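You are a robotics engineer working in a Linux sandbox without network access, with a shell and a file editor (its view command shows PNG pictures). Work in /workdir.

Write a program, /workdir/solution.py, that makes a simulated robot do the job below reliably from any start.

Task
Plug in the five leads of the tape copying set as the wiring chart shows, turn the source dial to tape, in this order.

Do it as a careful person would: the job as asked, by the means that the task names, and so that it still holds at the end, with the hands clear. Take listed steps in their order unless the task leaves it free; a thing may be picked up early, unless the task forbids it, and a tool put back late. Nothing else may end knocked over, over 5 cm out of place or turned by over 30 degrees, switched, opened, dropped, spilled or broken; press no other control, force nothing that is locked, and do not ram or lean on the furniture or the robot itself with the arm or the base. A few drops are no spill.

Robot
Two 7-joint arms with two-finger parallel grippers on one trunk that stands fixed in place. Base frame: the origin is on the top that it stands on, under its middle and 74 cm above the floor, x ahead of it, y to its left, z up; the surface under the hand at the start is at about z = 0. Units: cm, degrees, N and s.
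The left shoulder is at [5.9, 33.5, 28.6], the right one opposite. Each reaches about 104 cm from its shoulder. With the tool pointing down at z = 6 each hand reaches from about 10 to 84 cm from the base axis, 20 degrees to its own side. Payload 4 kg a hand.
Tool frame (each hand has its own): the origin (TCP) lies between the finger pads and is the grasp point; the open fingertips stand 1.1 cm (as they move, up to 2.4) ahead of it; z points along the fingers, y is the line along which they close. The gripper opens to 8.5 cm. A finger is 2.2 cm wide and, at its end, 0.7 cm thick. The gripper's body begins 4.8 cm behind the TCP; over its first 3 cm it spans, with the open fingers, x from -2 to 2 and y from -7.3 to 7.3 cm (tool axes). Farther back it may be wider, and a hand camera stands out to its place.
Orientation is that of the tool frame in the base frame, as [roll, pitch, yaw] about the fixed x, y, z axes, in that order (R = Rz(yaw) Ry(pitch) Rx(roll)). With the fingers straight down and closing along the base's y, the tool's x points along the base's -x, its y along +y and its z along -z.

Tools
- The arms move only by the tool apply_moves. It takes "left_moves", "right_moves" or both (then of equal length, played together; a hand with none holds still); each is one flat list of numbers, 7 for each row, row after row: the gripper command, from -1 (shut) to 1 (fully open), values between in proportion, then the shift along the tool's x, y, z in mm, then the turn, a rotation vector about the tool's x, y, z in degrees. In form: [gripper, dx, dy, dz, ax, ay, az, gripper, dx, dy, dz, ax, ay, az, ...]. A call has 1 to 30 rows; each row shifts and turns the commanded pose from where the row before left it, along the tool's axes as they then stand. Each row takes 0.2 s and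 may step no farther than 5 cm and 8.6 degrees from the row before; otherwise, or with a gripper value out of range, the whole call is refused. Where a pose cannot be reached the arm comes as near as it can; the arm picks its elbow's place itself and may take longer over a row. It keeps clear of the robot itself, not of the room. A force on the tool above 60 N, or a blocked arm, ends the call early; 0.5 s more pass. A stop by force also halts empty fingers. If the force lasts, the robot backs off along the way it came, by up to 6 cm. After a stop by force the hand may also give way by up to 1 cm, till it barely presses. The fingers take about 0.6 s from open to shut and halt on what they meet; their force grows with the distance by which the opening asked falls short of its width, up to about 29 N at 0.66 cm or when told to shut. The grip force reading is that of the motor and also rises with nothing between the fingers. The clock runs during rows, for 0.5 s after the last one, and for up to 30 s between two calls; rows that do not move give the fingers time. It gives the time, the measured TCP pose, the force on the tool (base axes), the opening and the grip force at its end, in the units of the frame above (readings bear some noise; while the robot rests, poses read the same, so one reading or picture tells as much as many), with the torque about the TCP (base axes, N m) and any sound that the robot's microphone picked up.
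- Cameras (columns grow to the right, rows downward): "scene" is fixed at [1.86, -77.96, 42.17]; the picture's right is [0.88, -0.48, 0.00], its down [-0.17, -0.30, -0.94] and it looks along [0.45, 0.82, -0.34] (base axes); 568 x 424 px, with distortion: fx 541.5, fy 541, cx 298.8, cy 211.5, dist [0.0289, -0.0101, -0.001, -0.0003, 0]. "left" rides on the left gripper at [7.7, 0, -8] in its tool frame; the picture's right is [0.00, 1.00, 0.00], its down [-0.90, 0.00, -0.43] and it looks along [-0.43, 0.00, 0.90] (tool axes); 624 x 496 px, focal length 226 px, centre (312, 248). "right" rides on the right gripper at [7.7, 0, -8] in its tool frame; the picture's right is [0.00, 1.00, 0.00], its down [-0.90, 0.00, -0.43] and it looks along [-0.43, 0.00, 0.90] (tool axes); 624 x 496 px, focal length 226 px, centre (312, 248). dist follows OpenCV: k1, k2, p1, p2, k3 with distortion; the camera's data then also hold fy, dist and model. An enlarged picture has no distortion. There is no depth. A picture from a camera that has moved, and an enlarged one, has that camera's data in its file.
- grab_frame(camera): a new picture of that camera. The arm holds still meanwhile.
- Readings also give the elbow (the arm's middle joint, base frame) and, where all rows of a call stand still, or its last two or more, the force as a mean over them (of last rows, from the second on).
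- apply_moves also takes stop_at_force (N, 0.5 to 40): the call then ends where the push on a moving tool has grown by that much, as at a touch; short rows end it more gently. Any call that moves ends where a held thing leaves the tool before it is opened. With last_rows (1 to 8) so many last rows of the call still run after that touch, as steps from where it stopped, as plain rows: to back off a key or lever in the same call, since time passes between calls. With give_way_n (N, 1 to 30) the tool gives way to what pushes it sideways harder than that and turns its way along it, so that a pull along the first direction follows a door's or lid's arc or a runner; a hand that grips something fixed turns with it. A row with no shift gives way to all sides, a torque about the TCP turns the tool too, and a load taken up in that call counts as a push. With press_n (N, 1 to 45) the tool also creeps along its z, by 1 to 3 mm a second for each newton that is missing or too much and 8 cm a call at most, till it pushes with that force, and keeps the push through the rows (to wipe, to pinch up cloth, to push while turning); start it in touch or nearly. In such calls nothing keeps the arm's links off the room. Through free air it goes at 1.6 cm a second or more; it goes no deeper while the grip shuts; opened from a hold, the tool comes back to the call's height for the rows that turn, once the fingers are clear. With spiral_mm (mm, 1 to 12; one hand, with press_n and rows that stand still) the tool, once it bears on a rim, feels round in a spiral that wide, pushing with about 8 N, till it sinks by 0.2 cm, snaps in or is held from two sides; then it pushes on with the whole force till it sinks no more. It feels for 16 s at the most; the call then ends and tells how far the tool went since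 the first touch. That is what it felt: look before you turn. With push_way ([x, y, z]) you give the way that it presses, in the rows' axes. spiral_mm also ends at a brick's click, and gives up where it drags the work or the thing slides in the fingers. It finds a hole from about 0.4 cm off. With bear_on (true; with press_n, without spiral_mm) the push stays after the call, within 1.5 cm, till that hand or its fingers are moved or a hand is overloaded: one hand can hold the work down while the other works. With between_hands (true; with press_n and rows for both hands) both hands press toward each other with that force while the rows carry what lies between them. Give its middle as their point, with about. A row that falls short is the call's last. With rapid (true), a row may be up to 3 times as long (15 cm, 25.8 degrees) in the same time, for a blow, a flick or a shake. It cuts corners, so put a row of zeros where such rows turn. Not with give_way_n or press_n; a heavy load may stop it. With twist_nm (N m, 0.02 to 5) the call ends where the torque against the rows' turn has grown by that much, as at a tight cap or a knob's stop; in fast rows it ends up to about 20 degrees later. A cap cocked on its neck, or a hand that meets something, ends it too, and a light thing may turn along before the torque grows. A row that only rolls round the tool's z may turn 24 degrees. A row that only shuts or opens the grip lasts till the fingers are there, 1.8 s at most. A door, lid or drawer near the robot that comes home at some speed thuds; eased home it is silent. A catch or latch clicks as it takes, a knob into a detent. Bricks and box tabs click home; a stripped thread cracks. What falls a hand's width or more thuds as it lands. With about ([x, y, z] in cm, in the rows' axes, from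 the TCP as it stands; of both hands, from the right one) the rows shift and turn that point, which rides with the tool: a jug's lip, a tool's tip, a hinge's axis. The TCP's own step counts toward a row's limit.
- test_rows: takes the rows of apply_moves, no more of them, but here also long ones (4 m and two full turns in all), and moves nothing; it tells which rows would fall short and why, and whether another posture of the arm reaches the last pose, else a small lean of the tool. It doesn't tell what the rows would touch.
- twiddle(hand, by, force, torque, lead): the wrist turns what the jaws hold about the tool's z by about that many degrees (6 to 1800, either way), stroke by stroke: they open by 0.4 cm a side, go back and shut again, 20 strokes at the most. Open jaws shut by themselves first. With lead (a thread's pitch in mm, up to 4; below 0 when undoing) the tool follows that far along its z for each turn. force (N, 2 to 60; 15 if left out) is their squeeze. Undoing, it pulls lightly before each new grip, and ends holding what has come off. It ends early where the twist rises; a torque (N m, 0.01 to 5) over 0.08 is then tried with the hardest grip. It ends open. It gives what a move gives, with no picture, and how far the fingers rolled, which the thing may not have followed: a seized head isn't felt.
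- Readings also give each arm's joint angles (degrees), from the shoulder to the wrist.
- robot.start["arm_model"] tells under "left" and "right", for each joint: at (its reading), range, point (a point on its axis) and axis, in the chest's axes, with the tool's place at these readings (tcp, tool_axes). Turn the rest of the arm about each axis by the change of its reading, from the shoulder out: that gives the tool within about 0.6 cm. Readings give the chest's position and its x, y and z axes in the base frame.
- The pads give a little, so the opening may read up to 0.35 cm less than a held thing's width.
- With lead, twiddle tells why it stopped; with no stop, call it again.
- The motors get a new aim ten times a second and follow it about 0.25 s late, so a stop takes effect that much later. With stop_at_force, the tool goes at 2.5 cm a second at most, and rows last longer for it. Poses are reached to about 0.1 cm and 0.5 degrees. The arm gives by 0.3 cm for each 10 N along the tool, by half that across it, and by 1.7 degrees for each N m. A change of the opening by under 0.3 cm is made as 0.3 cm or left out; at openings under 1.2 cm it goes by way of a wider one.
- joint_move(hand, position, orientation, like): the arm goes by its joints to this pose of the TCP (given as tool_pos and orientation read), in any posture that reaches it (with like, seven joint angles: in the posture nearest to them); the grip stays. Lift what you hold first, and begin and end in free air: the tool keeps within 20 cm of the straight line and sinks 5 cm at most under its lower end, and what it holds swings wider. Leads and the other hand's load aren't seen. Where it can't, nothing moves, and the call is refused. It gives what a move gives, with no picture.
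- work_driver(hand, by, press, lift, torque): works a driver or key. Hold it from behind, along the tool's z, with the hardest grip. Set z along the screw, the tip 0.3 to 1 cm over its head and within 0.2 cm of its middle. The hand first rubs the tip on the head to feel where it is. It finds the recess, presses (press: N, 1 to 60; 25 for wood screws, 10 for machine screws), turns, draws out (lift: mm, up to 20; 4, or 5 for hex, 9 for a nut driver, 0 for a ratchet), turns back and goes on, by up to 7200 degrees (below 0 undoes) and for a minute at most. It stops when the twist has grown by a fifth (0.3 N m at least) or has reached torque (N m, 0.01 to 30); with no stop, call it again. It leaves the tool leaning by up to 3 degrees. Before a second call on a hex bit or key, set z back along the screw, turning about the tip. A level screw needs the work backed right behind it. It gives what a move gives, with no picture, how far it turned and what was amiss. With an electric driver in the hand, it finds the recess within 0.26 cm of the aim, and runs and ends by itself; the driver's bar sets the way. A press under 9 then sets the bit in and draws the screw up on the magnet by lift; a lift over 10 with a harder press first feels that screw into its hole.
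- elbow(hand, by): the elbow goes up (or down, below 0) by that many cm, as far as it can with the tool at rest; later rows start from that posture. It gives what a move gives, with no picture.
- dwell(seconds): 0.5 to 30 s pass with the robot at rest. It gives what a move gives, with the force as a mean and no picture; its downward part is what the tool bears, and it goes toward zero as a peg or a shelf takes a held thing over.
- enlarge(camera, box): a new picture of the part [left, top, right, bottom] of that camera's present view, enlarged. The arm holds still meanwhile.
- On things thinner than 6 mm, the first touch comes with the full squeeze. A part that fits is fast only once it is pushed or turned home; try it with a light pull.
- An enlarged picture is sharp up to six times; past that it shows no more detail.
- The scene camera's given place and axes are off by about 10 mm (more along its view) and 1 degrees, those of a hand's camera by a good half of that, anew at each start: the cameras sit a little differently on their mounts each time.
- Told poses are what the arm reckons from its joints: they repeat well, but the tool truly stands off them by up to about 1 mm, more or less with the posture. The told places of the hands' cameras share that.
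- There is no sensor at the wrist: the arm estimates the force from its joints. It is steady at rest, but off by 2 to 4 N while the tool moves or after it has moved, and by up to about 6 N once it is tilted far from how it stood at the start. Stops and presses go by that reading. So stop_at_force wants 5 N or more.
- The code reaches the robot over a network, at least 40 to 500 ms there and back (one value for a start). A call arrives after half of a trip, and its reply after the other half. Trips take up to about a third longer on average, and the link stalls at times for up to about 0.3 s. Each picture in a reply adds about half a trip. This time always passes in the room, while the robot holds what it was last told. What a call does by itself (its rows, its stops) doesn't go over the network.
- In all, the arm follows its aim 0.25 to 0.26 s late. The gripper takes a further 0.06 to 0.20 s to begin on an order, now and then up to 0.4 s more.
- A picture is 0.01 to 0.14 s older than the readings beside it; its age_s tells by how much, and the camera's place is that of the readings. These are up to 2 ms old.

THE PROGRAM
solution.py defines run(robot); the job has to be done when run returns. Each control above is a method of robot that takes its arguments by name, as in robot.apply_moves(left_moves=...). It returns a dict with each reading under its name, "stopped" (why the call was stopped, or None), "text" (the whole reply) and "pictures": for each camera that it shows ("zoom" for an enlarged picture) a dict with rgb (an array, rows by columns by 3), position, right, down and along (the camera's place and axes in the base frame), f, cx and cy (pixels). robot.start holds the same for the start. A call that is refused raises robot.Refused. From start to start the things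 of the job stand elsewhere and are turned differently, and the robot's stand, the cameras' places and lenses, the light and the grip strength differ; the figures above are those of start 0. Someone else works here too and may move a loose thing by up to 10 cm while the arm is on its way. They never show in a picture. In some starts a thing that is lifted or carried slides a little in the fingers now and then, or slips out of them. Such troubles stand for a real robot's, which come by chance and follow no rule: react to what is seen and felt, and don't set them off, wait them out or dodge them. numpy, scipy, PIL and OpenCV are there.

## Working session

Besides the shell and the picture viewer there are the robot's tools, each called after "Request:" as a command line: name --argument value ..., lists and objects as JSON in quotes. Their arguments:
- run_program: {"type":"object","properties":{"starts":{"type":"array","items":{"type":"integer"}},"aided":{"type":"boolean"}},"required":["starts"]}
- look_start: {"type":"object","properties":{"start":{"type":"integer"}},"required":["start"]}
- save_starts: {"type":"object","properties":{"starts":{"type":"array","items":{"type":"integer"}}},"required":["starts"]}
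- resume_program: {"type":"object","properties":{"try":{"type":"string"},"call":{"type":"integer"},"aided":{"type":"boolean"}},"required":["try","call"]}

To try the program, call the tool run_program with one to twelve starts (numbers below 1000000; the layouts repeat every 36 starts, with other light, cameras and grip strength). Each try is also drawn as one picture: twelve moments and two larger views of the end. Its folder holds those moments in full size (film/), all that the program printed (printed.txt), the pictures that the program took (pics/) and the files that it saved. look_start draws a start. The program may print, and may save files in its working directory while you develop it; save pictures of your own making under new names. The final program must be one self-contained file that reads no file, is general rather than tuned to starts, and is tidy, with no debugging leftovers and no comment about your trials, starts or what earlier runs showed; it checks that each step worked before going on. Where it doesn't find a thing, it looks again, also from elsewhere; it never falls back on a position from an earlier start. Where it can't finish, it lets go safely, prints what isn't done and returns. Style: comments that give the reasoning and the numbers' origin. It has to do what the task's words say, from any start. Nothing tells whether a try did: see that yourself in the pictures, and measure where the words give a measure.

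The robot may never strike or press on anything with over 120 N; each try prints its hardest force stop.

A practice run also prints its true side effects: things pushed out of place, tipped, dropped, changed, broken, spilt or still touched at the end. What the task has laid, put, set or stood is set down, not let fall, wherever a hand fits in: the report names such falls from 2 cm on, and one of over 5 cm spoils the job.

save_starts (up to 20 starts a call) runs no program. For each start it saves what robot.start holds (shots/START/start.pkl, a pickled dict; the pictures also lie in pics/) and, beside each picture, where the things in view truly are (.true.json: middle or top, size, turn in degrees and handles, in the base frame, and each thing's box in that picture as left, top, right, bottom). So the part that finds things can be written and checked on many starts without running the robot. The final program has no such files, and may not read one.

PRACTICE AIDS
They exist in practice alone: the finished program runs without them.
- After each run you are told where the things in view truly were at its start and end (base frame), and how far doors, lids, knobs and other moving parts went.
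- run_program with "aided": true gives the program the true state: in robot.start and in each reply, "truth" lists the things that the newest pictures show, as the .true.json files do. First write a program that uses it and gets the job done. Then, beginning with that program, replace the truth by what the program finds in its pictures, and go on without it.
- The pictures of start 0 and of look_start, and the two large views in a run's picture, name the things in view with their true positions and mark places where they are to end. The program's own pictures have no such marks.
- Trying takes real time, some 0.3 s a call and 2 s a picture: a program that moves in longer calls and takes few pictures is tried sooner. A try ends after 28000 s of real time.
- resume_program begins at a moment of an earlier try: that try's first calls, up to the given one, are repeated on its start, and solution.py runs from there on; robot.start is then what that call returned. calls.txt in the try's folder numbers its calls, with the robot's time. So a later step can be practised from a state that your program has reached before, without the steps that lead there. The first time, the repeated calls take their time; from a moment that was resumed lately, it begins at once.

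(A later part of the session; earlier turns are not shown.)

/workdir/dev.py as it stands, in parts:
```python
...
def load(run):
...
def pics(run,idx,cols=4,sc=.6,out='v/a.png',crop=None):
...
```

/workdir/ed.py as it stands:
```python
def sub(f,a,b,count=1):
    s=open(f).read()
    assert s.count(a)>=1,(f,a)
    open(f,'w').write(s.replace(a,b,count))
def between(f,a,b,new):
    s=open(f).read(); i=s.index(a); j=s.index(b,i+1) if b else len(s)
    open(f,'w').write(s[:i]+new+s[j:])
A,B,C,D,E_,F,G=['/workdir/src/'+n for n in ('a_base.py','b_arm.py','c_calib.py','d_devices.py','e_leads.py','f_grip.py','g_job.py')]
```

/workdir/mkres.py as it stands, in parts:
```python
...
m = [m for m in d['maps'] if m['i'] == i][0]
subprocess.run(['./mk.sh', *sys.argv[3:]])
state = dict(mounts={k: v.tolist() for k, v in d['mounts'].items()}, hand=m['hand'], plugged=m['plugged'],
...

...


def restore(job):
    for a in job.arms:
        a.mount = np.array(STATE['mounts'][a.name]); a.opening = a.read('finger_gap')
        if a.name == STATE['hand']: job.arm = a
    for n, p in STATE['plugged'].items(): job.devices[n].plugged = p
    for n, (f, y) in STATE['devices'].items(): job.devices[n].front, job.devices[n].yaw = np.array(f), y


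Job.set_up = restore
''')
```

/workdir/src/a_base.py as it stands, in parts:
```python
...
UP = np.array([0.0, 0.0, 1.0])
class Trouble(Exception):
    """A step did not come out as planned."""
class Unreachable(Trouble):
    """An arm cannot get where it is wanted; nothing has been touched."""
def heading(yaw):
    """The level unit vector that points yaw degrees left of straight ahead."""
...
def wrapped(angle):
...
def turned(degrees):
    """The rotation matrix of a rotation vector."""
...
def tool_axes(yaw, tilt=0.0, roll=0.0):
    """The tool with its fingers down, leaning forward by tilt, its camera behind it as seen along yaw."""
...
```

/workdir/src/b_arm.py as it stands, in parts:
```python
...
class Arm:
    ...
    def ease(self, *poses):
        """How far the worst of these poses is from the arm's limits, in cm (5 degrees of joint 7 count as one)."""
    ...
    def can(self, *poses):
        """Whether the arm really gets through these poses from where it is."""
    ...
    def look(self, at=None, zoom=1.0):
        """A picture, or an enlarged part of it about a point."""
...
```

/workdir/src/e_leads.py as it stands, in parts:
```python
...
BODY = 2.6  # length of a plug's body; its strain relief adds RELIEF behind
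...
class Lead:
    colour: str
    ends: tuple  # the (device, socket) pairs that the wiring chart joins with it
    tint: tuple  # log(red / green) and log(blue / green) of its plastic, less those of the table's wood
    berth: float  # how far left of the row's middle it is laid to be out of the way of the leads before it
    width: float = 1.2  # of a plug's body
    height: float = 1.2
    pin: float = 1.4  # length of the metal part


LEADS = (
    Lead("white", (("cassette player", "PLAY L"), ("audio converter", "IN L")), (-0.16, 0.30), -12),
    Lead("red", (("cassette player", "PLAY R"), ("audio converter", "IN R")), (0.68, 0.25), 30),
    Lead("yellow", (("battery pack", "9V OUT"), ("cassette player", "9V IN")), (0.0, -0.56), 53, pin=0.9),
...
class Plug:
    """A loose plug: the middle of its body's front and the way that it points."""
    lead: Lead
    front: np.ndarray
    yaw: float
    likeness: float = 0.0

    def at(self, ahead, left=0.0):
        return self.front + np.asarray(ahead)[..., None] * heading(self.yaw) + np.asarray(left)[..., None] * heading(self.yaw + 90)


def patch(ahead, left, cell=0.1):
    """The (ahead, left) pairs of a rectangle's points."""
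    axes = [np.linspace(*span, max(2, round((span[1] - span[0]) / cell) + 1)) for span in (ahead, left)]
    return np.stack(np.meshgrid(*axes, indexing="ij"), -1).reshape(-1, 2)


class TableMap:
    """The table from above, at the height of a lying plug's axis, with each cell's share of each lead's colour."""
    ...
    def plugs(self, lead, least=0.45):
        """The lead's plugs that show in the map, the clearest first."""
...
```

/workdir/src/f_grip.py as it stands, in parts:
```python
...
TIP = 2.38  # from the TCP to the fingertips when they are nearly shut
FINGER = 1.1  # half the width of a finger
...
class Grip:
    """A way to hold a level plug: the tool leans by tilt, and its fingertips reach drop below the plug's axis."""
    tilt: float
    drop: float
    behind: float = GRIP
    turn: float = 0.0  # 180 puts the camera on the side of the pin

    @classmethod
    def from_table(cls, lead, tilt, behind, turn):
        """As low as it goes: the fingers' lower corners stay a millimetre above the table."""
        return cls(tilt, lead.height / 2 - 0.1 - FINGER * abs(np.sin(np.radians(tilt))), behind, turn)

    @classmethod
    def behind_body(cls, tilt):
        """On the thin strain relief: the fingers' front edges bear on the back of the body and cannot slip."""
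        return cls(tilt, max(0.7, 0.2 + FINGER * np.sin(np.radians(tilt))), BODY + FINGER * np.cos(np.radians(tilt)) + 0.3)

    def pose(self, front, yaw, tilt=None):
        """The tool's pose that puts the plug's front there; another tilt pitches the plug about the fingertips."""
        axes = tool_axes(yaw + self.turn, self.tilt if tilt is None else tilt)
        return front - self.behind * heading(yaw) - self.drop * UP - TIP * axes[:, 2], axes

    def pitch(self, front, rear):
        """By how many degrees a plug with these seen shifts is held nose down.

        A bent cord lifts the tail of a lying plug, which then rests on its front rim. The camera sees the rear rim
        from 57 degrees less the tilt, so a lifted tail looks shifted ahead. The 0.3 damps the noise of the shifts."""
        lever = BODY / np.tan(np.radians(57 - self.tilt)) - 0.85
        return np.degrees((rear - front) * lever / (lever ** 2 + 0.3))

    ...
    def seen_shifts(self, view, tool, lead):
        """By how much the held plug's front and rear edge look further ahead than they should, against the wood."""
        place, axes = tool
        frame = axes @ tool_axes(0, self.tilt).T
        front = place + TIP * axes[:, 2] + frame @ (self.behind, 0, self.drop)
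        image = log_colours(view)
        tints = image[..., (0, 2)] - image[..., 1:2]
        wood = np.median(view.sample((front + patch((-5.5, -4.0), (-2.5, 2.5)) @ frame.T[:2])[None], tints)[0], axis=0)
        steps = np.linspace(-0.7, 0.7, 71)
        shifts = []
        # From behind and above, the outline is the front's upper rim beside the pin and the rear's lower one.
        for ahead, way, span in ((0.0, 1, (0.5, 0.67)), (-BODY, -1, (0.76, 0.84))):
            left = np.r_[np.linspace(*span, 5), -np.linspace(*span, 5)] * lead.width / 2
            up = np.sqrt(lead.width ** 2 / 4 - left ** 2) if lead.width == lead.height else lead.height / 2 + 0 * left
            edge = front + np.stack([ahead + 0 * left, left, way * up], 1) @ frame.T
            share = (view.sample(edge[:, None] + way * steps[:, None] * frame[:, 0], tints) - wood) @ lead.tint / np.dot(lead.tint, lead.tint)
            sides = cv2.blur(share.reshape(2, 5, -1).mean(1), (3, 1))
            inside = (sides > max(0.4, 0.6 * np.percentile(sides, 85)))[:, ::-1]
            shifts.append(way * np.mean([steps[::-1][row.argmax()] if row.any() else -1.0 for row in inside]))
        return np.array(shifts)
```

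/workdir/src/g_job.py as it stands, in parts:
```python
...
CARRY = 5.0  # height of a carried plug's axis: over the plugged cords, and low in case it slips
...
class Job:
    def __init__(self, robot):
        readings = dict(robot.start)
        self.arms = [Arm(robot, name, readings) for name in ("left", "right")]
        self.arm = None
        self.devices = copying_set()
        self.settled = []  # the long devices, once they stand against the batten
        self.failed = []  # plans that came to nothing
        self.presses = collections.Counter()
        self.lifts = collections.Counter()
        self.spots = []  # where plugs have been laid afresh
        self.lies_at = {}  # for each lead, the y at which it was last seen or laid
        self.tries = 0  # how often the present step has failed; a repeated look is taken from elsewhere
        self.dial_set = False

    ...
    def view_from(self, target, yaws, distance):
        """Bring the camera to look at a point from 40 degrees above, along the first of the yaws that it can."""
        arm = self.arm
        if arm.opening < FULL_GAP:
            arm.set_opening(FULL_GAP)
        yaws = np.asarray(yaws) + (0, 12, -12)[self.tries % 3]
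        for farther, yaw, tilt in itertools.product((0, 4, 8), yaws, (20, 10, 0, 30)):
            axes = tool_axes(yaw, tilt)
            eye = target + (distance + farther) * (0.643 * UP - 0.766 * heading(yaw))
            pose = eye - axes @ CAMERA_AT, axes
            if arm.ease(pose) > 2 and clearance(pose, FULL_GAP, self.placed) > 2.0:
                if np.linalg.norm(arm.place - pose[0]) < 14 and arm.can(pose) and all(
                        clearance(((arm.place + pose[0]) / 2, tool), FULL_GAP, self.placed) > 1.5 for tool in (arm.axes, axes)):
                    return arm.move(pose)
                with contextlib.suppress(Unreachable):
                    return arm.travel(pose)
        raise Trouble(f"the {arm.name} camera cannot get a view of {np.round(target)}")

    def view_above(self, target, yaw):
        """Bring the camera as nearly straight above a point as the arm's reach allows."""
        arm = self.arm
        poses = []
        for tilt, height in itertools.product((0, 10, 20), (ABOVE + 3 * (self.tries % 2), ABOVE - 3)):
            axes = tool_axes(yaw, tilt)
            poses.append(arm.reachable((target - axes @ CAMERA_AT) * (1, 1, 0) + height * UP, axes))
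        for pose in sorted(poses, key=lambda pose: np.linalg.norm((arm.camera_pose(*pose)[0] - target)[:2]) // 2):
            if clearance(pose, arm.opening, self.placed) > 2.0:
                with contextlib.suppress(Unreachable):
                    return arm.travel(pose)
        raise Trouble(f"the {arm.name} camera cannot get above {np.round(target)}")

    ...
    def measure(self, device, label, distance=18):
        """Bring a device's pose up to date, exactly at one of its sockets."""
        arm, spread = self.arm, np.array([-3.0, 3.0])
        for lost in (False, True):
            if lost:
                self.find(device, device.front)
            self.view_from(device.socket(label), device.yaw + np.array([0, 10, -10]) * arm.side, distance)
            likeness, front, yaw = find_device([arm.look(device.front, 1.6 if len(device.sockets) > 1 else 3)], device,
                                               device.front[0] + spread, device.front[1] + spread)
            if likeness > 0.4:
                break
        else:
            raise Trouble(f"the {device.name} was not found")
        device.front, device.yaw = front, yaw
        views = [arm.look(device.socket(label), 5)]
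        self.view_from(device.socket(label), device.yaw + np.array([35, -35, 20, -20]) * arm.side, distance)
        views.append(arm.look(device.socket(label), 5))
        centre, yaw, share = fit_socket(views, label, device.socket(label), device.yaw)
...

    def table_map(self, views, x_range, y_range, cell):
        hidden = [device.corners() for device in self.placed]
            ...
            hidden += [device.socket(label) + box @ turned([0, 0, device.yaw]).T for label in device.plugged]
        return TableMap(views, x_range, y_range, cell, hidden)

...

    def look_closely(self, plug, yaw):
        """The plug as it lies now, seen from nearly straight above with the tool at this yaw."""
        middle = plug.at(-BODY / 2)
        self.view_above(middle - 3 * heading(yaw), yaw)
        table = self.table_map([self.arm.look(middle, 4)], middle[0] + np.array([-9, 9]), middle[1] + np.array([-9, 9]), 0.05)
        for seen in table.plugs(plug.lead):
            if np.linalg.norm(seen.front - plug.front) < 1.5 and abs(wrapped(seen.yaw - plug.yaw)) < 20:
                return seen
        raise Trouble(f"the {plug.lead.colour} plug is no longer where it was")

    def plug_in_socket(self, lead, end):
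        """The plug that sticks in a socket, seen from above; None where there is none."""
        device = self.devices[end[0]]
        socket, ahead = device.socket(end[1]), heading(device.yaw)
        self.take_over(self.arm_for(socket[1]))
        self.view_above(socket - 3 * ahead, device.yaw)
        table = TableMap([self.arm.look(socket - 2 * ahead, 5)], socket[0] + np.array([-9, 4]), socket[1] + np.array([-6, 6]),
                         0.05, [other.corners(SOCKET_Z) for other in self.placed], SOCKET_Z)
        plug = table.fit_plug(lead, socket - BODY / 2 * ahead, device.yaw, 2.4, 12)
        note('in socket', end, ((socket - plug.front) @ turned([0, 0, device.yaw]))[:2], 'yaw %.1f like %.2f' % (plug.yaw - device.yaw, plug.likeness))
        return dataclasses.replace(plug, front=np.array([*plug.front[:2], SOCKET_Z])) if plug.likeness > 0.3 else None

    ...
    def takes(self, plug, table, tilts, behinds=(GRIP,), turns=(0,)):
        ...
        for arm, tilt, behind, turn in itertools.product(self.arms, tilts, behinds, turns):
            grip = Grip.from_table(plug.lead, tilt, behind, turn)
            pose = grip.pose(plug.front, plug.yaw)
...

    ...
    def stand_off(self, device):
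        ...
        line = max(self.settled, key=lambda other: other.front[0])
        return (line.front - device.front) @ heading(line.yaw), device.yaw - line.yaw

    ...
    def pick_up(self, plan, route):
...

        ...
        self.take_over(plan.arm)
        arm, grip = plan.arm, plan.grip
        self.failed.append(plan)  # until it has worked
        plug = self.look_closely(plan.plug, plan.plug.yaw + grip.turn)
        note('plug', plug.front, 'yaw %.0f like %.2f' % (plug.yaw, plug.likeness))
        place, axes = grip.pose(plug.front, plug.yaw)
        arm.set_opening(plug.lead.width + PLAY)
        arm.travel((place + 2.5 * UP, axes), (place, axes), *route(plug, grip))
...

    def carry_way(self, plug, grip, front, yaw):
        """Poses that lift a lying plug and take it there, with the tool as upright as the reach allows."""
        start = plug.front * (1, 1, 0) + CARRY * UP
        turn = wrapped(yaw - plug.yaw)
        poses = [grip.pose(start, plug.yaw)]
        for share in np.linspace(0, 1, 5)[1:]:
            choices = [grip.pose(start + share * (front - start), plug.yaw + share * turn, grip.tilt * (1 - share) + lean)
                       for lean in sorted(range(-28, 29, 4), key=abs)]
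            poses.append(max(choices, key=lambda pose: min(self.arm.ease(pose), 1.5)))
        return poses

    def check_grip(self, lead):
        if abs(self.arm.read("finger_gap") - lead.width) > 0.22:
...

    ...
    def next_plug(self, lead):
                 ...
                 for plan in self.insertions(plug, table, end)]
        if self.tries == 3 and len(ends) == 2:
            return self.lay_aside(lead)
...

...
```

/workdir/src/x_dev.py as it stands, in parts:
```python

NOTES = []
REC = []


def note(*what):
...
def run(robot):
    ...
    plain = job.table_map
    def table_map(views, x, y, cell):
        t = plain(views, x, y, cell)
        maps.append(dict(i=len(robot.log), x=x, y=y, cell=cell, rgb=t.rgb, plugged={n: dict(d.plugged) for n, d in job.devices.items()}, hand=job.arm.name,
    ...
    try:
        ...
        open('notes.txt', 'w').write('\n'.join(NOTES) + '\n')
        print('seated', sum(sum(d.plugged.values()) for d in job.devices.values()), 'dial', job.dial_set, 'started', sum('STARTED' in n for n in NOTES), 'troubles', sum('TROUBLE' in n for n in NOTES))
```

View /workdir/runs/023_start8/film.png

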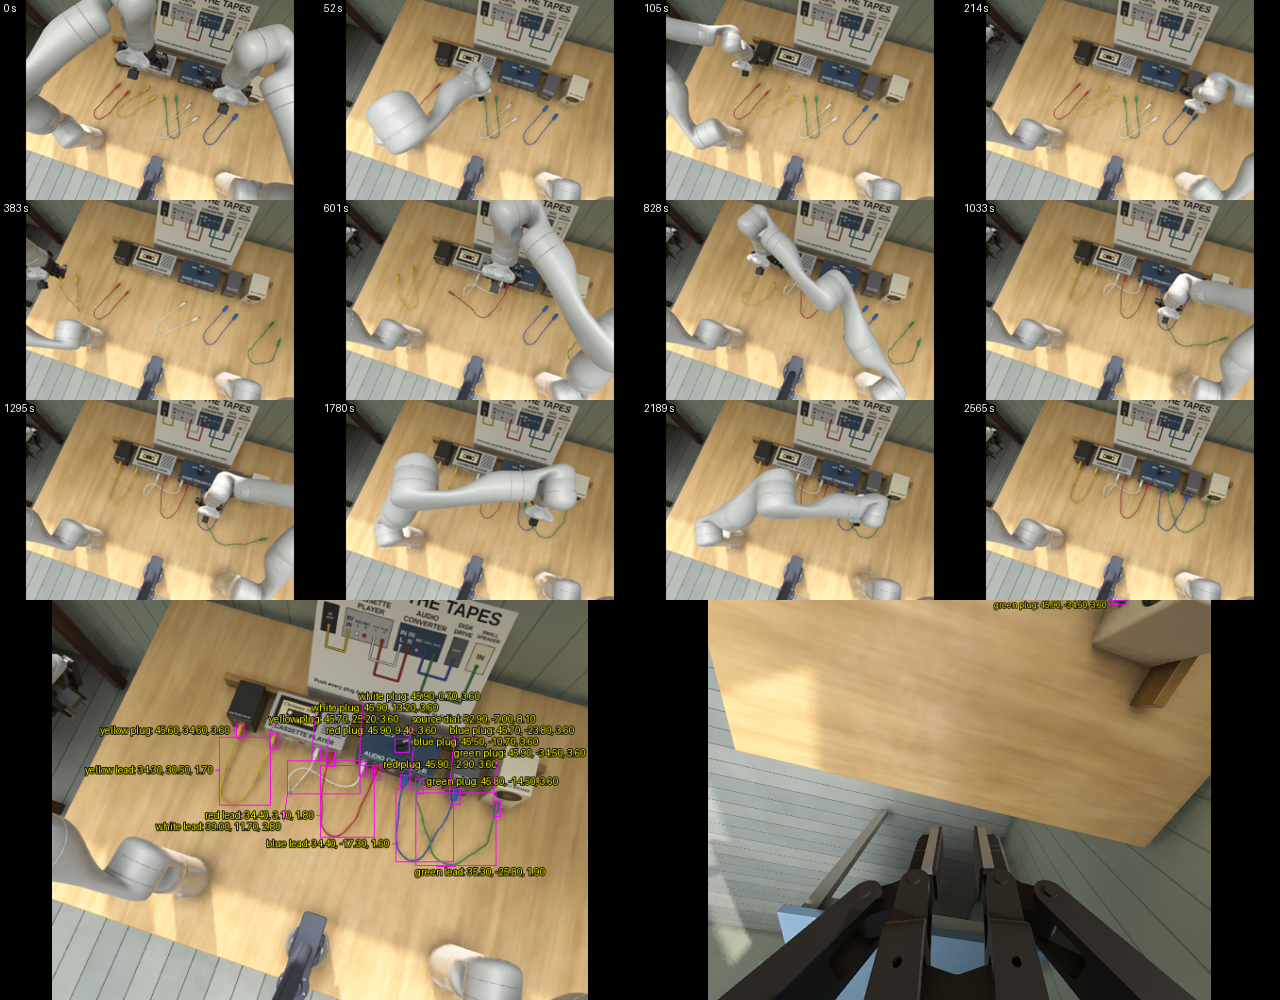

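```bash
cd /workdir && ls -l --time-style=full-iso runs/022_start10/film.png runs/023_start*/film.png solution.py | awk '{print $7,$9}'; for r in 023_start8 023_start15 023_start22; do echo == $r; grep -E "PLAN|held|pushed|picked" runs/$r/notes.txt | awk '/PLAN/{printf "\n%s %s %s %s t%s", $1,substr($3,1,1),$4,$(NF-3),$(NF-2)} /picked/{printf " high %s",$6} /held/{printf " held@%s %s %s p%s",$1,$3,$4,$8} /pushed/{printf " short %s %s",$4,$NF}' | grep -E "yellow|green"; done
```

```text
00:00:00.000000000 runs/022_start10/film.png
00:00:00.000000000 runs/023_start15/film.png
00:00:00.000000000 runs/023_start22/film.png
00:00:00.000000000 runs/023_start8/film.png
00:20:58.082017752 solution.py
== 023_start8
369 l yellow IN') t9 high -0.02 held@387 -0.58 0.01 p20.0
394 l yellow IN') t3 high -0.03 held@413 -0.60 -0.07 p22.9 high 0.07
436 l yellow OUT') t3 high -0.00 held@454 -0.23 -0.24 p-0.4 short -0.08 True
464 r yellow IN') t9 high 0.01 held@485 -0.22 -0.04 p6.1 short 0.63 False
608 r green 'SPKR') t9 high -0.03 held@626 -0.24 0.05 p9.8 short 1.36 False high 0.05
659 r green 'SPKR') t6 high -0.04 held@677 -0.31 0.20 p19.6 high 0.05
706 r green 'SPKR') t12 high -0.02 held@724 -0.47 0.39 p25.6
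731 l green 'SPKR') t9 high -0.01 held@752 -0.27 0.44 p24.0 high -0.06
778 r green 'IN') t6 high -0.06 held@796 -0.33 -0.27 p2.3 short 0.74 False
811 r green 'SPKR') t6 high -0.02 held@829 -0.25 0.41 p25.3
836 l green 'SPKR') t12 high 0.00 held@857 -0.32 -0.07 p7.5 short 1.45 False high 0.10
887 l green 'SPKR') t9 high 0.07 held@908 -0.19 -0.11 p2.7 short 1.30 False
922 l green 'SPKR') t9 high -0.09 held@943 -0.30 -0.13 p5.8 short 1.35 False high -0.03
973 l green 'SPKR') t9 high -0.03 held@994 -0.28 -0.08 p6.8 short 1.35 False
1008 r green 'SPKR') t6 high -0.01 held@1026 -0.36 0.29 p24.9 high 0.01
1049 r green 'SPKR') t9 high -0.01 held@1067 -0.28 -0.05 p7.8 short 1.29 False
1078 l green 'SPKR') t12 high 0.00 held@1099 -0.29 -0.06 p6.9 short 1.39 False high 0.04
1129 l green 'SPKR') t9 high -0.03 held@1150 -0.23 -0.06 p5.8 short 1.37 False
1161 r green 'SPKR') t3 high 0.02 held@1182 -0.24 0.30 p23.3 high -0.04
1205 l green 'SPKR') t9 high 0.04 held@1226 -0.30 -0.14 p5.4 short 1.37 False
1237 l green 'SPKR') t15 high -0.05 held@1255 -0.31 0.15 p12.1 short 1.47 False high 0.02
1285 l green 'SPKR') t9 high -0.10 held@1306 -0.25 -0.01 p8.1 short 1.40 False
1320 r green 'SPKR') t9 high 0.02 held@1338 -0.25 -0.10 p5.1 short 1.45 False high -0.01
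1365 l green 'SPKR') t9 high -0.05 held@1386 -0.17 0.18 p11.9 short 0.69 False
== 023_start15
390 l yellow IN') t3 high 0.02 held@411 -0.19 -0.07 p5.2 short 0.47 False
426 l yellow OUT') t3 high -0.01 held@444 -0.25 -0.29 p-1.7 short 0.42 False
534 r green 'SPKR') t6 high -0.02 held@564 -0.31 -0.18 p5.0 short 1.35 False high 0.03
601 r green 'SPKR') t3 high -0.01 held@631 -0.31 -0.04 p11.7 short 1.40 False high 0.00
668 r green 'IN') t6 high 0.02 held@688 -0.05 -0.07 p-0.8 short 0.52 False
704 r green 'SPKR') t3 high 0.01 held@723 -0.09 -0.11 p-0.9 short 0.44 False
== 023_start22
414 l yellow IN') t9 high -0.04 held@433 -0.18 0.05 p7.8 short -0.11 True
443 l yellow OUT') t9 high -0.02 held@475 -0.19 -0.20 p-0.3 short -0.12 True
556 l green 'SPKR') t18 high -0.10 held@578 -0.27 -0.25 p0.5 short -0.12 True
591 l green 'IN') t15 high -0.12 held@612 -0.17 0.01 p4.7 short 0.49 False
```

```bash
cd /workdir && python3 - <<'E'
from dev import *
pics('runs/023_start8',[387,626,677,724,857,908,1067,1386],cols=4,sc=.5)
E
grep "socket.*SPKR.*pattern" runs/023_start8/notes.txt | cut -c1-110 | head -8;  grep "socket.*SPKR.*pattern" runs/023_start15/notes.txt | cut -c1-110
```

```text
616 socket audio converter SPKR [ 47.09 -14.64   3.67] yaw 0.1 pattern 0.9 like 0.78 share 1.00
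667 socket audio converter SPKR [ 47.15 -14.64   3.64] yaw 0.1 pattern 0.1 like 0.85 share 1.00
714 socket audio converter SPKR [ 47.17 -14.64   3.62] yaw 0.1 pattern 0.1 like 0.81 share 1.00
742 socket audio converter SPKR [ 47.11 -14.62   3.78] yaw 0.3 pattern 0.1 like 0.83 share 1.00
819 socket audio converter SPKR [ 47.1  -14.63   3.66] yaw 0.7 pattern 0.3 like 0.82 share 1.00
847 socket audio converter SPKR [ 47.19 -14.59   3.69] yaw 0.1 pattern 0.7 like 0.81 share 1.00
898 socket audio converter SPKR [ 47.13 -14.61   3.77] yaw 0.1 pattern 0.1 like 0.81 share 1.00
933 socket audio converter SPKR [ 47.14 -14.62   3.75] yaw 0.2 pattern 0.1 like 0.81 share 1.00
554 socket audio converter SPKR [ 42.17 -15.04   3.72] yaw 0.1 pattern 0.6 like 0.50 share 1.00
621 socket audio converter SPKR [ 42.12 -14.99   3.74] yaw -0.0 pattern 0.1 like 0.42 share 1.00
713 socket audio converter SPKR [ 42.14 -15.03   3.73] yaw -0.0 pattern -0.0 like 0.46 share 1.00
```

View /workdir/v/a.png

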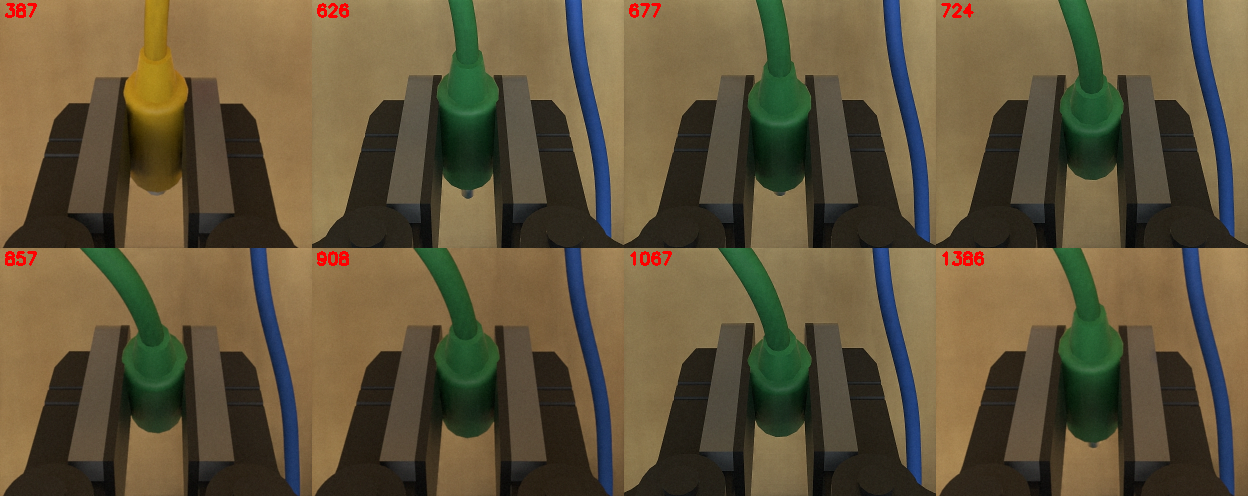

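```bash
cd /workdir && python3 - <<'E'
import sys; sys.path.insert(0,'/workdir')
from ed import *
sub(E_,'''    """A loose plug: the middle of its body's front and the way that it points."""''','''    """A loose plug: the middle of its body's front, the way that it points and by how much its nose dips."""''')
sub(E_,'''    likeness: float = 0.0

''','''    likeness: float = 0.0
    dip: float = 0.0

''')
sub(E_,'''def patch(''','''def triangulate(lead, sightings):
    """A lying plug in space, from two (eye, plug as drawn on the table's map) pairs taken from either side of it.

    A bent cord lifts a plug's tail by up to 25 degrees, and a plug may lie on another cord."""
    rays = [(eye, (plug.at(-BODY / 2) - eye) / np.linalg.norm(plug.at(-BODY / 2) - eye)) for eye, plug in sightings]
    across = [np.eye(3) - np.outer(ray, ray) for _, ray in rays]
    middle = np.linalg.solve(sum(across), sum(part @ eye for part, (eye, _) in zip(across, rays)))
    axis = np.cross(*(np.cross(ray, heading(plug.yaw)) for (_, ray), (_, plug) in zip(rays, sightings)))
    axis *= np.sign(axis @ heading(sightings[0][1].yaw)) / np.linalg.norm(axis)
    yaw, dip = np.degrees([np.arctan2(axis[1], axis[0]), -np.arcsin(axis[2])])
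    note('stereo', middle, 'dip %.1f' % dip, 'apart %.0f' % np.degrees(np.arccos(rays[0][1] @ rays[1][1])), [round(plug.likeness, 2) for _, plug in sightings])
    dip *= abs(dip) > 3  # less is within the error of the measurement
    sin, cos = np.sin(np.radians(dip)), np.cos(np.radians(dip))
    # The height at which it rests on the table, by a rim or by its pin, is surer than the measured one.
    resting = max(lead.height / 2 * cos + BODY / 2 * abs(sin), 0.2 + (BODY / 2 + lead.pin) * sin)
    if middle[2] < resting + 0.3:
        middle[2] = resting
    return Plug(lead, middle + BODY / 2 * (cos * heading(yaw) - sin * UP), yaw, 1.0, dip)


def patch(''')

between(F,'    @classmethod\n    def from_table','    @classmethod\n    def behind_body','''    @classmethod
    def from_table(cls, plug, tilt, behind, turn):
        """Half a centimetre past the axis, or as low as it goes: the fingers' corners stay a millimetre above the table."""
        lean = tilt - plug.dip * np.cos(np.radians(turn))
        room = plug.front[2] + behind * np.sin(np.radians(plug.dip)) - 0.1 - FINGER * abs(np.sin(np.radians(lean)))
        return cls(tilt, min(0.5, room), behind, turn)

''')
between(F,'    def pose(self','    def pitch(','''    def pose(self, front, yaw, dip=0.0):
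        """The tool's pose that puts the plug's front there, with its nose down by dip."""
        frame = turned([0, 0, yaw]) @ turned([0, dip, 0])
        axes = frame @ tool_axes(self.turn, self.tilt)
        return front - frame @ (self.behind, 0, self.drop) - TIP * axes[:, 2], axes

''')
sub(G,"Grip.from_table(plug.lead, tilt, behind, turn)","Grip.from_table(plug, tilt, behind, turn)")
sub(G,'''        arm, grip = plan.arm, plan.grip
        self.failed.append(plan)  # until it has worked
        plug = self.look_closely(plan.plug, plan.plug.yaw + grip.turn)
        note('plug', plug.front, 'yaw %.0f like %.2f' % (plug.yaw, plug.likeness))
        place, axes = grip.pose(plug.front, plug.yaw)
''','''        arm = plan.arm
        self.failed.append(plan)  # until it has worked
        plug = self.look_closely(plan.plug, plan.plug.yaw + plan.grip.turn)
        note('plug', plug.front, 'yaw %.0f dip %.0f' % (plug.yaw, plug.dip))
        grip = Grip.from_table(plug, plan.grip.tilt, plan.grip.behind, plan.grip.turn)
        place, axes = grip.pose(plug.front, plug.yaw, plug.dip)
''')
between(G,'    def carry_way','    def check_grip','''    def carry_way(self, plug, grip, front, yaw):
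        """Poses that lift a lying plug and take it there, with the tool as upright as the reach allows."""
        start = plug.front * (1, 1, 0) + CARRY * UP
        turn, upright = wrapped(yaw - plug.yaw), grip.tilt * np.cos(np.radians(grip.turn))
        poses = [grip.pose(start, plug.yaw, plug.dip)]
        for share in np.linspace(0, 1, 5)[1:]:
            choices = [grip.pose(start + share * (front - start), plug.yaw + share * turn, upright + lean)
                       for lean in sorted(range(-28, 29, 4), key=abs)]
            poses.append(max(choices, key=lambda pose: min(self.arm.ease(pose), 1.5)))
        return poses

''')
between(G,'    def look_closely','    def plug_in_socket','''    def look_closely(self, plug, yaw):
        """The plug as it lies now, seen from above and 10 cm to either side with the tool at this yaw."""
        lead, middle, sightings = plug.lead, plug.at(-BODY / 2), []
        for left in (10, -10, 0):
            with contextlib.suppress(Unreachable):
                self.view_above(plug.at(-BODY / 2, left) - 3 * heading(yaw), yaw)
                view = self.arm.look(middle, 4)
                table = self.table_map([view], middle[0] + np.array([-9, 9]), middle[1] + np.array([-9, 9]), 0.05, lead.height / 2)
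                slope = abs((view.eye - middle) @ heading(plug.yaw + 90)) / view.eye[2]
                width = lead.width * np.hypot(1, slope) if lead.round else lead.width + lead.height * slope
                sightings += [(view.eye, seen) for seen in table.plugs(dataclasses.replace(lead, width=width))
                              if np.linalg.norm(seen.front - plug.front) < 1.8 and abs(wrapped(seen.yaw - plug.yaw)) < 30][:1]
            if len(sightings) == 2:
                if abs((sightings[0][0] - sightings[1][0]) @ heading(plug.yaw + 90)) > 7:
                    return triangulate(lead, sightings)
                break
        if not sightings:
            raise Trouble(f"the {lead.colour} plug is no longer where it was")
        return dataclasses.replace(sightings[-1][1], lead=lead)

''')
sub(G,"def table_map(self, views, x_range, y_range, cell):","def table_map(self, views, x_range, y_range, cell, height=0.6):")
sub(G,"return TableMap(views, x_range, y_range, cell, hidden)","return TableMap(views, x_range, y_range, cell, hidden, height)")
sub(G,'''raise Trouble(f"the {arm.name} camera cannot get above''','''raise Unreachable(f"the {arm.name} camera cannot get above''')
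sub(E_,'''    pin: float = 1.4  # length of the metal part
''','''    pin: float = 1.4  # length of the metal part

    @property
    def round(self):
        return self.width == self.height
''')
sub(F,"if lead.width == lead.height else","if lead.round else")
sub(G,"if self.tries == 3 and len(ends) == 2:","if self.tries == 3 and len(ends) == 2 and lead.round:  # a flat plug might land on its back")
sub(G,'''        """Bring the camera to look at a point from 40 degrees above, along the first of the yaws that it can."""''','''        """Bring the camera to look at a point from 40 degrees above or steeper, along the first of the yaws that it can."""''')
sub(G,'''        for farther, yaw, tilt in itertools.product((0, 4, 8), yaws, (20, 10, 0, 30)):
            axes = tool_axes(yaw, tilt)
            eye = target + (distance + farther) * (0.643 * UP - 0.766 * heading(yaw))''','''        for steep, farther, yaw, tilt in itertools.product(np.radians((40, 55)), (0, 4, 8), yaws, (20, 10, 0, 30, -10)):
            axes = tool_axes(yaw, tilt)
            eye = target + (distance + farther) * (np.sin(steep) * UP - np.cos(steep) * heading(yaw))''')
sub(G,"            if likeness > 0.4:\n                break","            if likeness > 0.33:\n                break")
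# never turn a device by more than 26 degrees
sub(G,'''        return (line.front - device.front) @ heading(line.yaw), device.yaw - line.yaw''','''        # No device is turned by more than 26 degrees from how it was found.
        goal = np.clip(line.yaw, *(self.found_yaw.setdefault(device, device.yaw) + np.array([-26, 26])))
        return (line.front - device.front) @ heading(line.yaw), device.yaw - goal''')
sub(G,"        self.failed = []","        self.found_yaw = {}\n        self.failed = []")
sub('/workdir/src/x_dev.py',"""    def table_map(views, x, y, cell):
        t = plain(views, x, y, cell)""","""    def table_map(views, x, y, cell, *more):
        t = plain(views, x, y, cell, *more)""")
sub('/workdir/src/x_dev.py',"NOTES = []","NOTES = []\nimport time\nT0 = time.time()")
sub('/workdir/src/x_dev.py',"print('seated',","print('real %.0f' % (time.time() - T0), 'seated',")
sub('/workdir/mkres.py',"np.array(f), y\n","np.array(f), y\n    job.settled = [job.devices['cassette player'], job.devices['audio converter']]\n    job.lies_at.update({LIES!r})\n")
sub('/workdir/mkres.py',"subprocess.run(","import os, ast\nLIES = ast.literal_eval(os.environ.get('LIES', '{}'))\nsubprocess.run(")
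E
grep -n "\.pose(" src/g_job.py | grep -v "device.yaw)" | cut -c1-170; python3 - <<'E'
import pickle
print([m['i'] for m in pickle.load(open('/workdir/runs/023_start8/dev.pkl','rb'))['maps'] if m['cell']>.08][:24])
E
LIES="{'green':-50}" python3 mkres.py 023_start8 706
```

```text
252:            pose = grip.pose(plug.front, plug.yaw)
261:        take, put = plan.grip.pose(plan.plug.front, plan.plug.yaw), plan.grip.pose(front, yaw)
337:        place, axes = grip.pose(plug.front, plug.yaw, plug.dip)
357:        poses = [grip.pose(start, plug.yaw, plug.dip)]
359:            choices = [grip.pose(start + share * (front - start), plug.yaw + share * turn, upright + lean)
393:            return [plan.arm.reachable(*grip.pose(*point)) for point in points]
444:            return [*self.carry_way(plug, grip, spot.at(-4) + CARRY * UP, spot.yaw), grip.pose(spot.front + 1.5 * UP, spot.yaw)]
[179, 183, 202, 209, 227, 255, 289, 329, 369, 394, 420, 436, 464, 502, 575, 608, 637, 641, 659, 684, 688, 706, 731, 762]
```

Request:
resume_program --try "023_start8" --call 706

```text
start 8: the program ran to its end; ended at 2007 s after 401 calls; force stops 0; side effects: none; picture: runs/024_start8/film.png
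truly, at the start (base frame, cm): red lead middle [23.3, 33.8, 0.3]; red plug middle [35.5, 32.2, 0.6], turned -112.0 degrees; red plug middle [33.0, 26.3, 0.6], turned -112.0 degrees; yellow lead middle [26.9, 21.7, 0.3]; yellow plug middle [38.2, 17.4, 0.6], turned -126.0 degrees; yellow plug middle [34.4, 12.2, 0.6], turned -126.0 degrees; green lead middle [25.8, -1.1, 0.4]; green plug middle [35.6, 6.5, 0.6], turned -62.0 degrees; green plug middle [37.9, 0.7, 0.6], turned -70.0 degrees; white lead middle [23.9, -2.1, 0.5]; white plug middle [36.2, -6.5, 0.6], turned -119.0 degrees; white plug middle [30.7, -11.6, 0.6], turned -129.0 degrees; blue lead middle [28.4, -23.1, 0.3]; blue plug middle [40.4, -24.7, 0.5], turned -113.0 degrees; blue plug middle [37.8, -30.6, 0.5], turned -113.0 degrees; source dial middle [52.9, -7.0, 8.1], turned to 0.0 degrees (shut 0.0, open 120.0)
truly, at the end (base frame, cm): red lead middle [34.4, 3.1, 1.8]; red plug middle [45.9, 9.4, 3.6], turned -90.0 degrees; red plug middle [45.9, -3.0, 3.6], turned -90.0 degrees; yellow lead middle [34.3, 30.5, 1.7]; yellow plug middle [45.6, 34.6, 3.6], turned -88.0 degrees; yellow plug middle [45.7, 25.2, 3.6], turned -90.0 degrees; green lead middle [35.1, -24.6, 1.8]; green plug middle [45.8, -14.6, 3.6], turned -90.0 degrees; green plug middle [45.9, -34.4, 3.6], turned -91.0 degrees; white lead middle [39.0, 11.6, 2.8]; white plug middle [45.9, 13.2, 3.6], turned -90.0 degrees; white plug middle [45.9, 0.6, 3.6], turned -91.0 degrees; blue lead middle [34.4, -17.4, 1.7]; blue plug middle [45.6, -10.7, 3.6], turned -88.0 degrees; blue plug middle [45.7, -23.8, 3.6], turned -91.0 degrees; source dial middle [52.9, -7.0, 8.1], turned to 120.0 degrees (shut 0.0, open 120.0)
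truly, parts that move: source dial turns from 0 (shut) to 120 (open) degrees: 0 at the start, 0 to 120 on the way, 120 at the end
real 2519 seated 10 dial True started 0 troubles 5
```

```bash
cd /workdir; R=$(ls runs | tail -1); grep -v "   step\|in socket" runs/$R/notes.txt | cut -c1-130 | head -40
```

```text
4 PLAN right green ('audio converter', 'SPKR') 9 cost 0.4
12 socket audio converter SPKR [ 47.09 -14.64   3.67] yaw 0.1 pattern 0.1 like 0.81 share 1.00
18 stereo [ 40.18 -49.32   0.94] dip 18.9 apart 43 [0.96, 0.96]
18 plug [ 41.33 -49.77   0.65] yaw -21 dip 19
23 picked gap 1.19 high 0.03 grip 30.6
25 held -0.48 -0.28 gap 1.19 pitch 6.8
28 pushed short 1.56 [-0.9, -0.2, 1.7] False
29 TROUBLE next_plug the green plug missed the socket SPKR
40 ASIDE green right Grip(tilt=0, drop=0.5, behind=1.55, turn=0) cost 0.2 upper [51, 51] 0
46 stereo [ 40.08 -14.83   0.88] dip 18.1 apart 39 [0.96, 0.96]
46 plug [ 41.3  -14.62   0.63] yaw 10 dip 18
51 picked gap 1.19 high 0.09 grip 29.5
61 PLAN right green ('audio converter', 'SPKR') 6 cost 2.0
69 socket audio converter SPKR [ 47.17 -14.67   3.61] yaw 0.2 pattern 0.1 like 0.80 share 1.00
75 stereo [ 40.29 -49.41   0.8 ] dip 14.6 apart 43 [0.96, 0.96]
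75 plug [ 41.44 -49.91   0.58] yaw -23 dip 15
80 picked gap 1.16 high -0.00 grip 29.9
82 held -0.39 -0.24 gap 1.16 pitch 5.8
85 pushed short 1.48 [-0.6, -0.1, 0.3] False
86 TROUBLE next_plug the green plug missed the socket SPKR
97 ASIDE green right Grip(tilt=0, drop=0.5, behind=1.55, turn=0) cost 0.2 upper [51, 51] 0
103 stereo [ 39.96 -14.9    0.88] dip 18.1 apart 39 [0.96, 0.96]
103 plug [ 41.18 -14.69   0.64] yaw 10 dip 18
108 picked gap 1.19 high -0.08 grip 29.3
118 PLAN right green ('audio converter', 'SPKR') 3 cost 3.7
126 socket audio converter SPKR [ 47.14 -14.67   3.64] yaw 0.1 pattern 0.2 like 0.81 share 1.00
133 stereo [ 40.33 -49.47   0.87] dip 14.6 apart 43 [0.96, 0.96]
133 plug [ 41.47 -50.     0.58] yaw -25 dip 15
138 picked gap 1.16 high -0.02 grip 29.8
140 held -0.44 -0.31 gap 1.16 pitch 5.6
143 pushed short 1.53 [-0.7, -0.1, 1.0] False
144 TROUBLE next_plug the green plug missed the socket SPKR
156 ASIDE green right Grip(tilt=0, drop=0.5, behind=1.55, turn=0) cost 0.2 upper [50, 50] 0
162 stereo [ 40.01 -14.89   0.88] dip 18.9 apart 39 [0.96, 0.96]
162 plug [ 41.22 -14.68   0.65] yaw 10 dip 19
167 picked gap 1.19 high -0.00 grip 29.9
177 PLAN right green ('audio converter', 'SPKR') 12 cost 5.2
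186 socket audio converter SPKR [ 47.2  -14.67   3.61] yaw 0.1 pattern 0.1 like 0.81 share 1.00
192 stereo [ 40.3  -49.4    0.79] dip 14.7 apart 42 [0.96, 0.96]
192 plug [ 41.45 -49.9    0.58] yaw -23 dip 15
```

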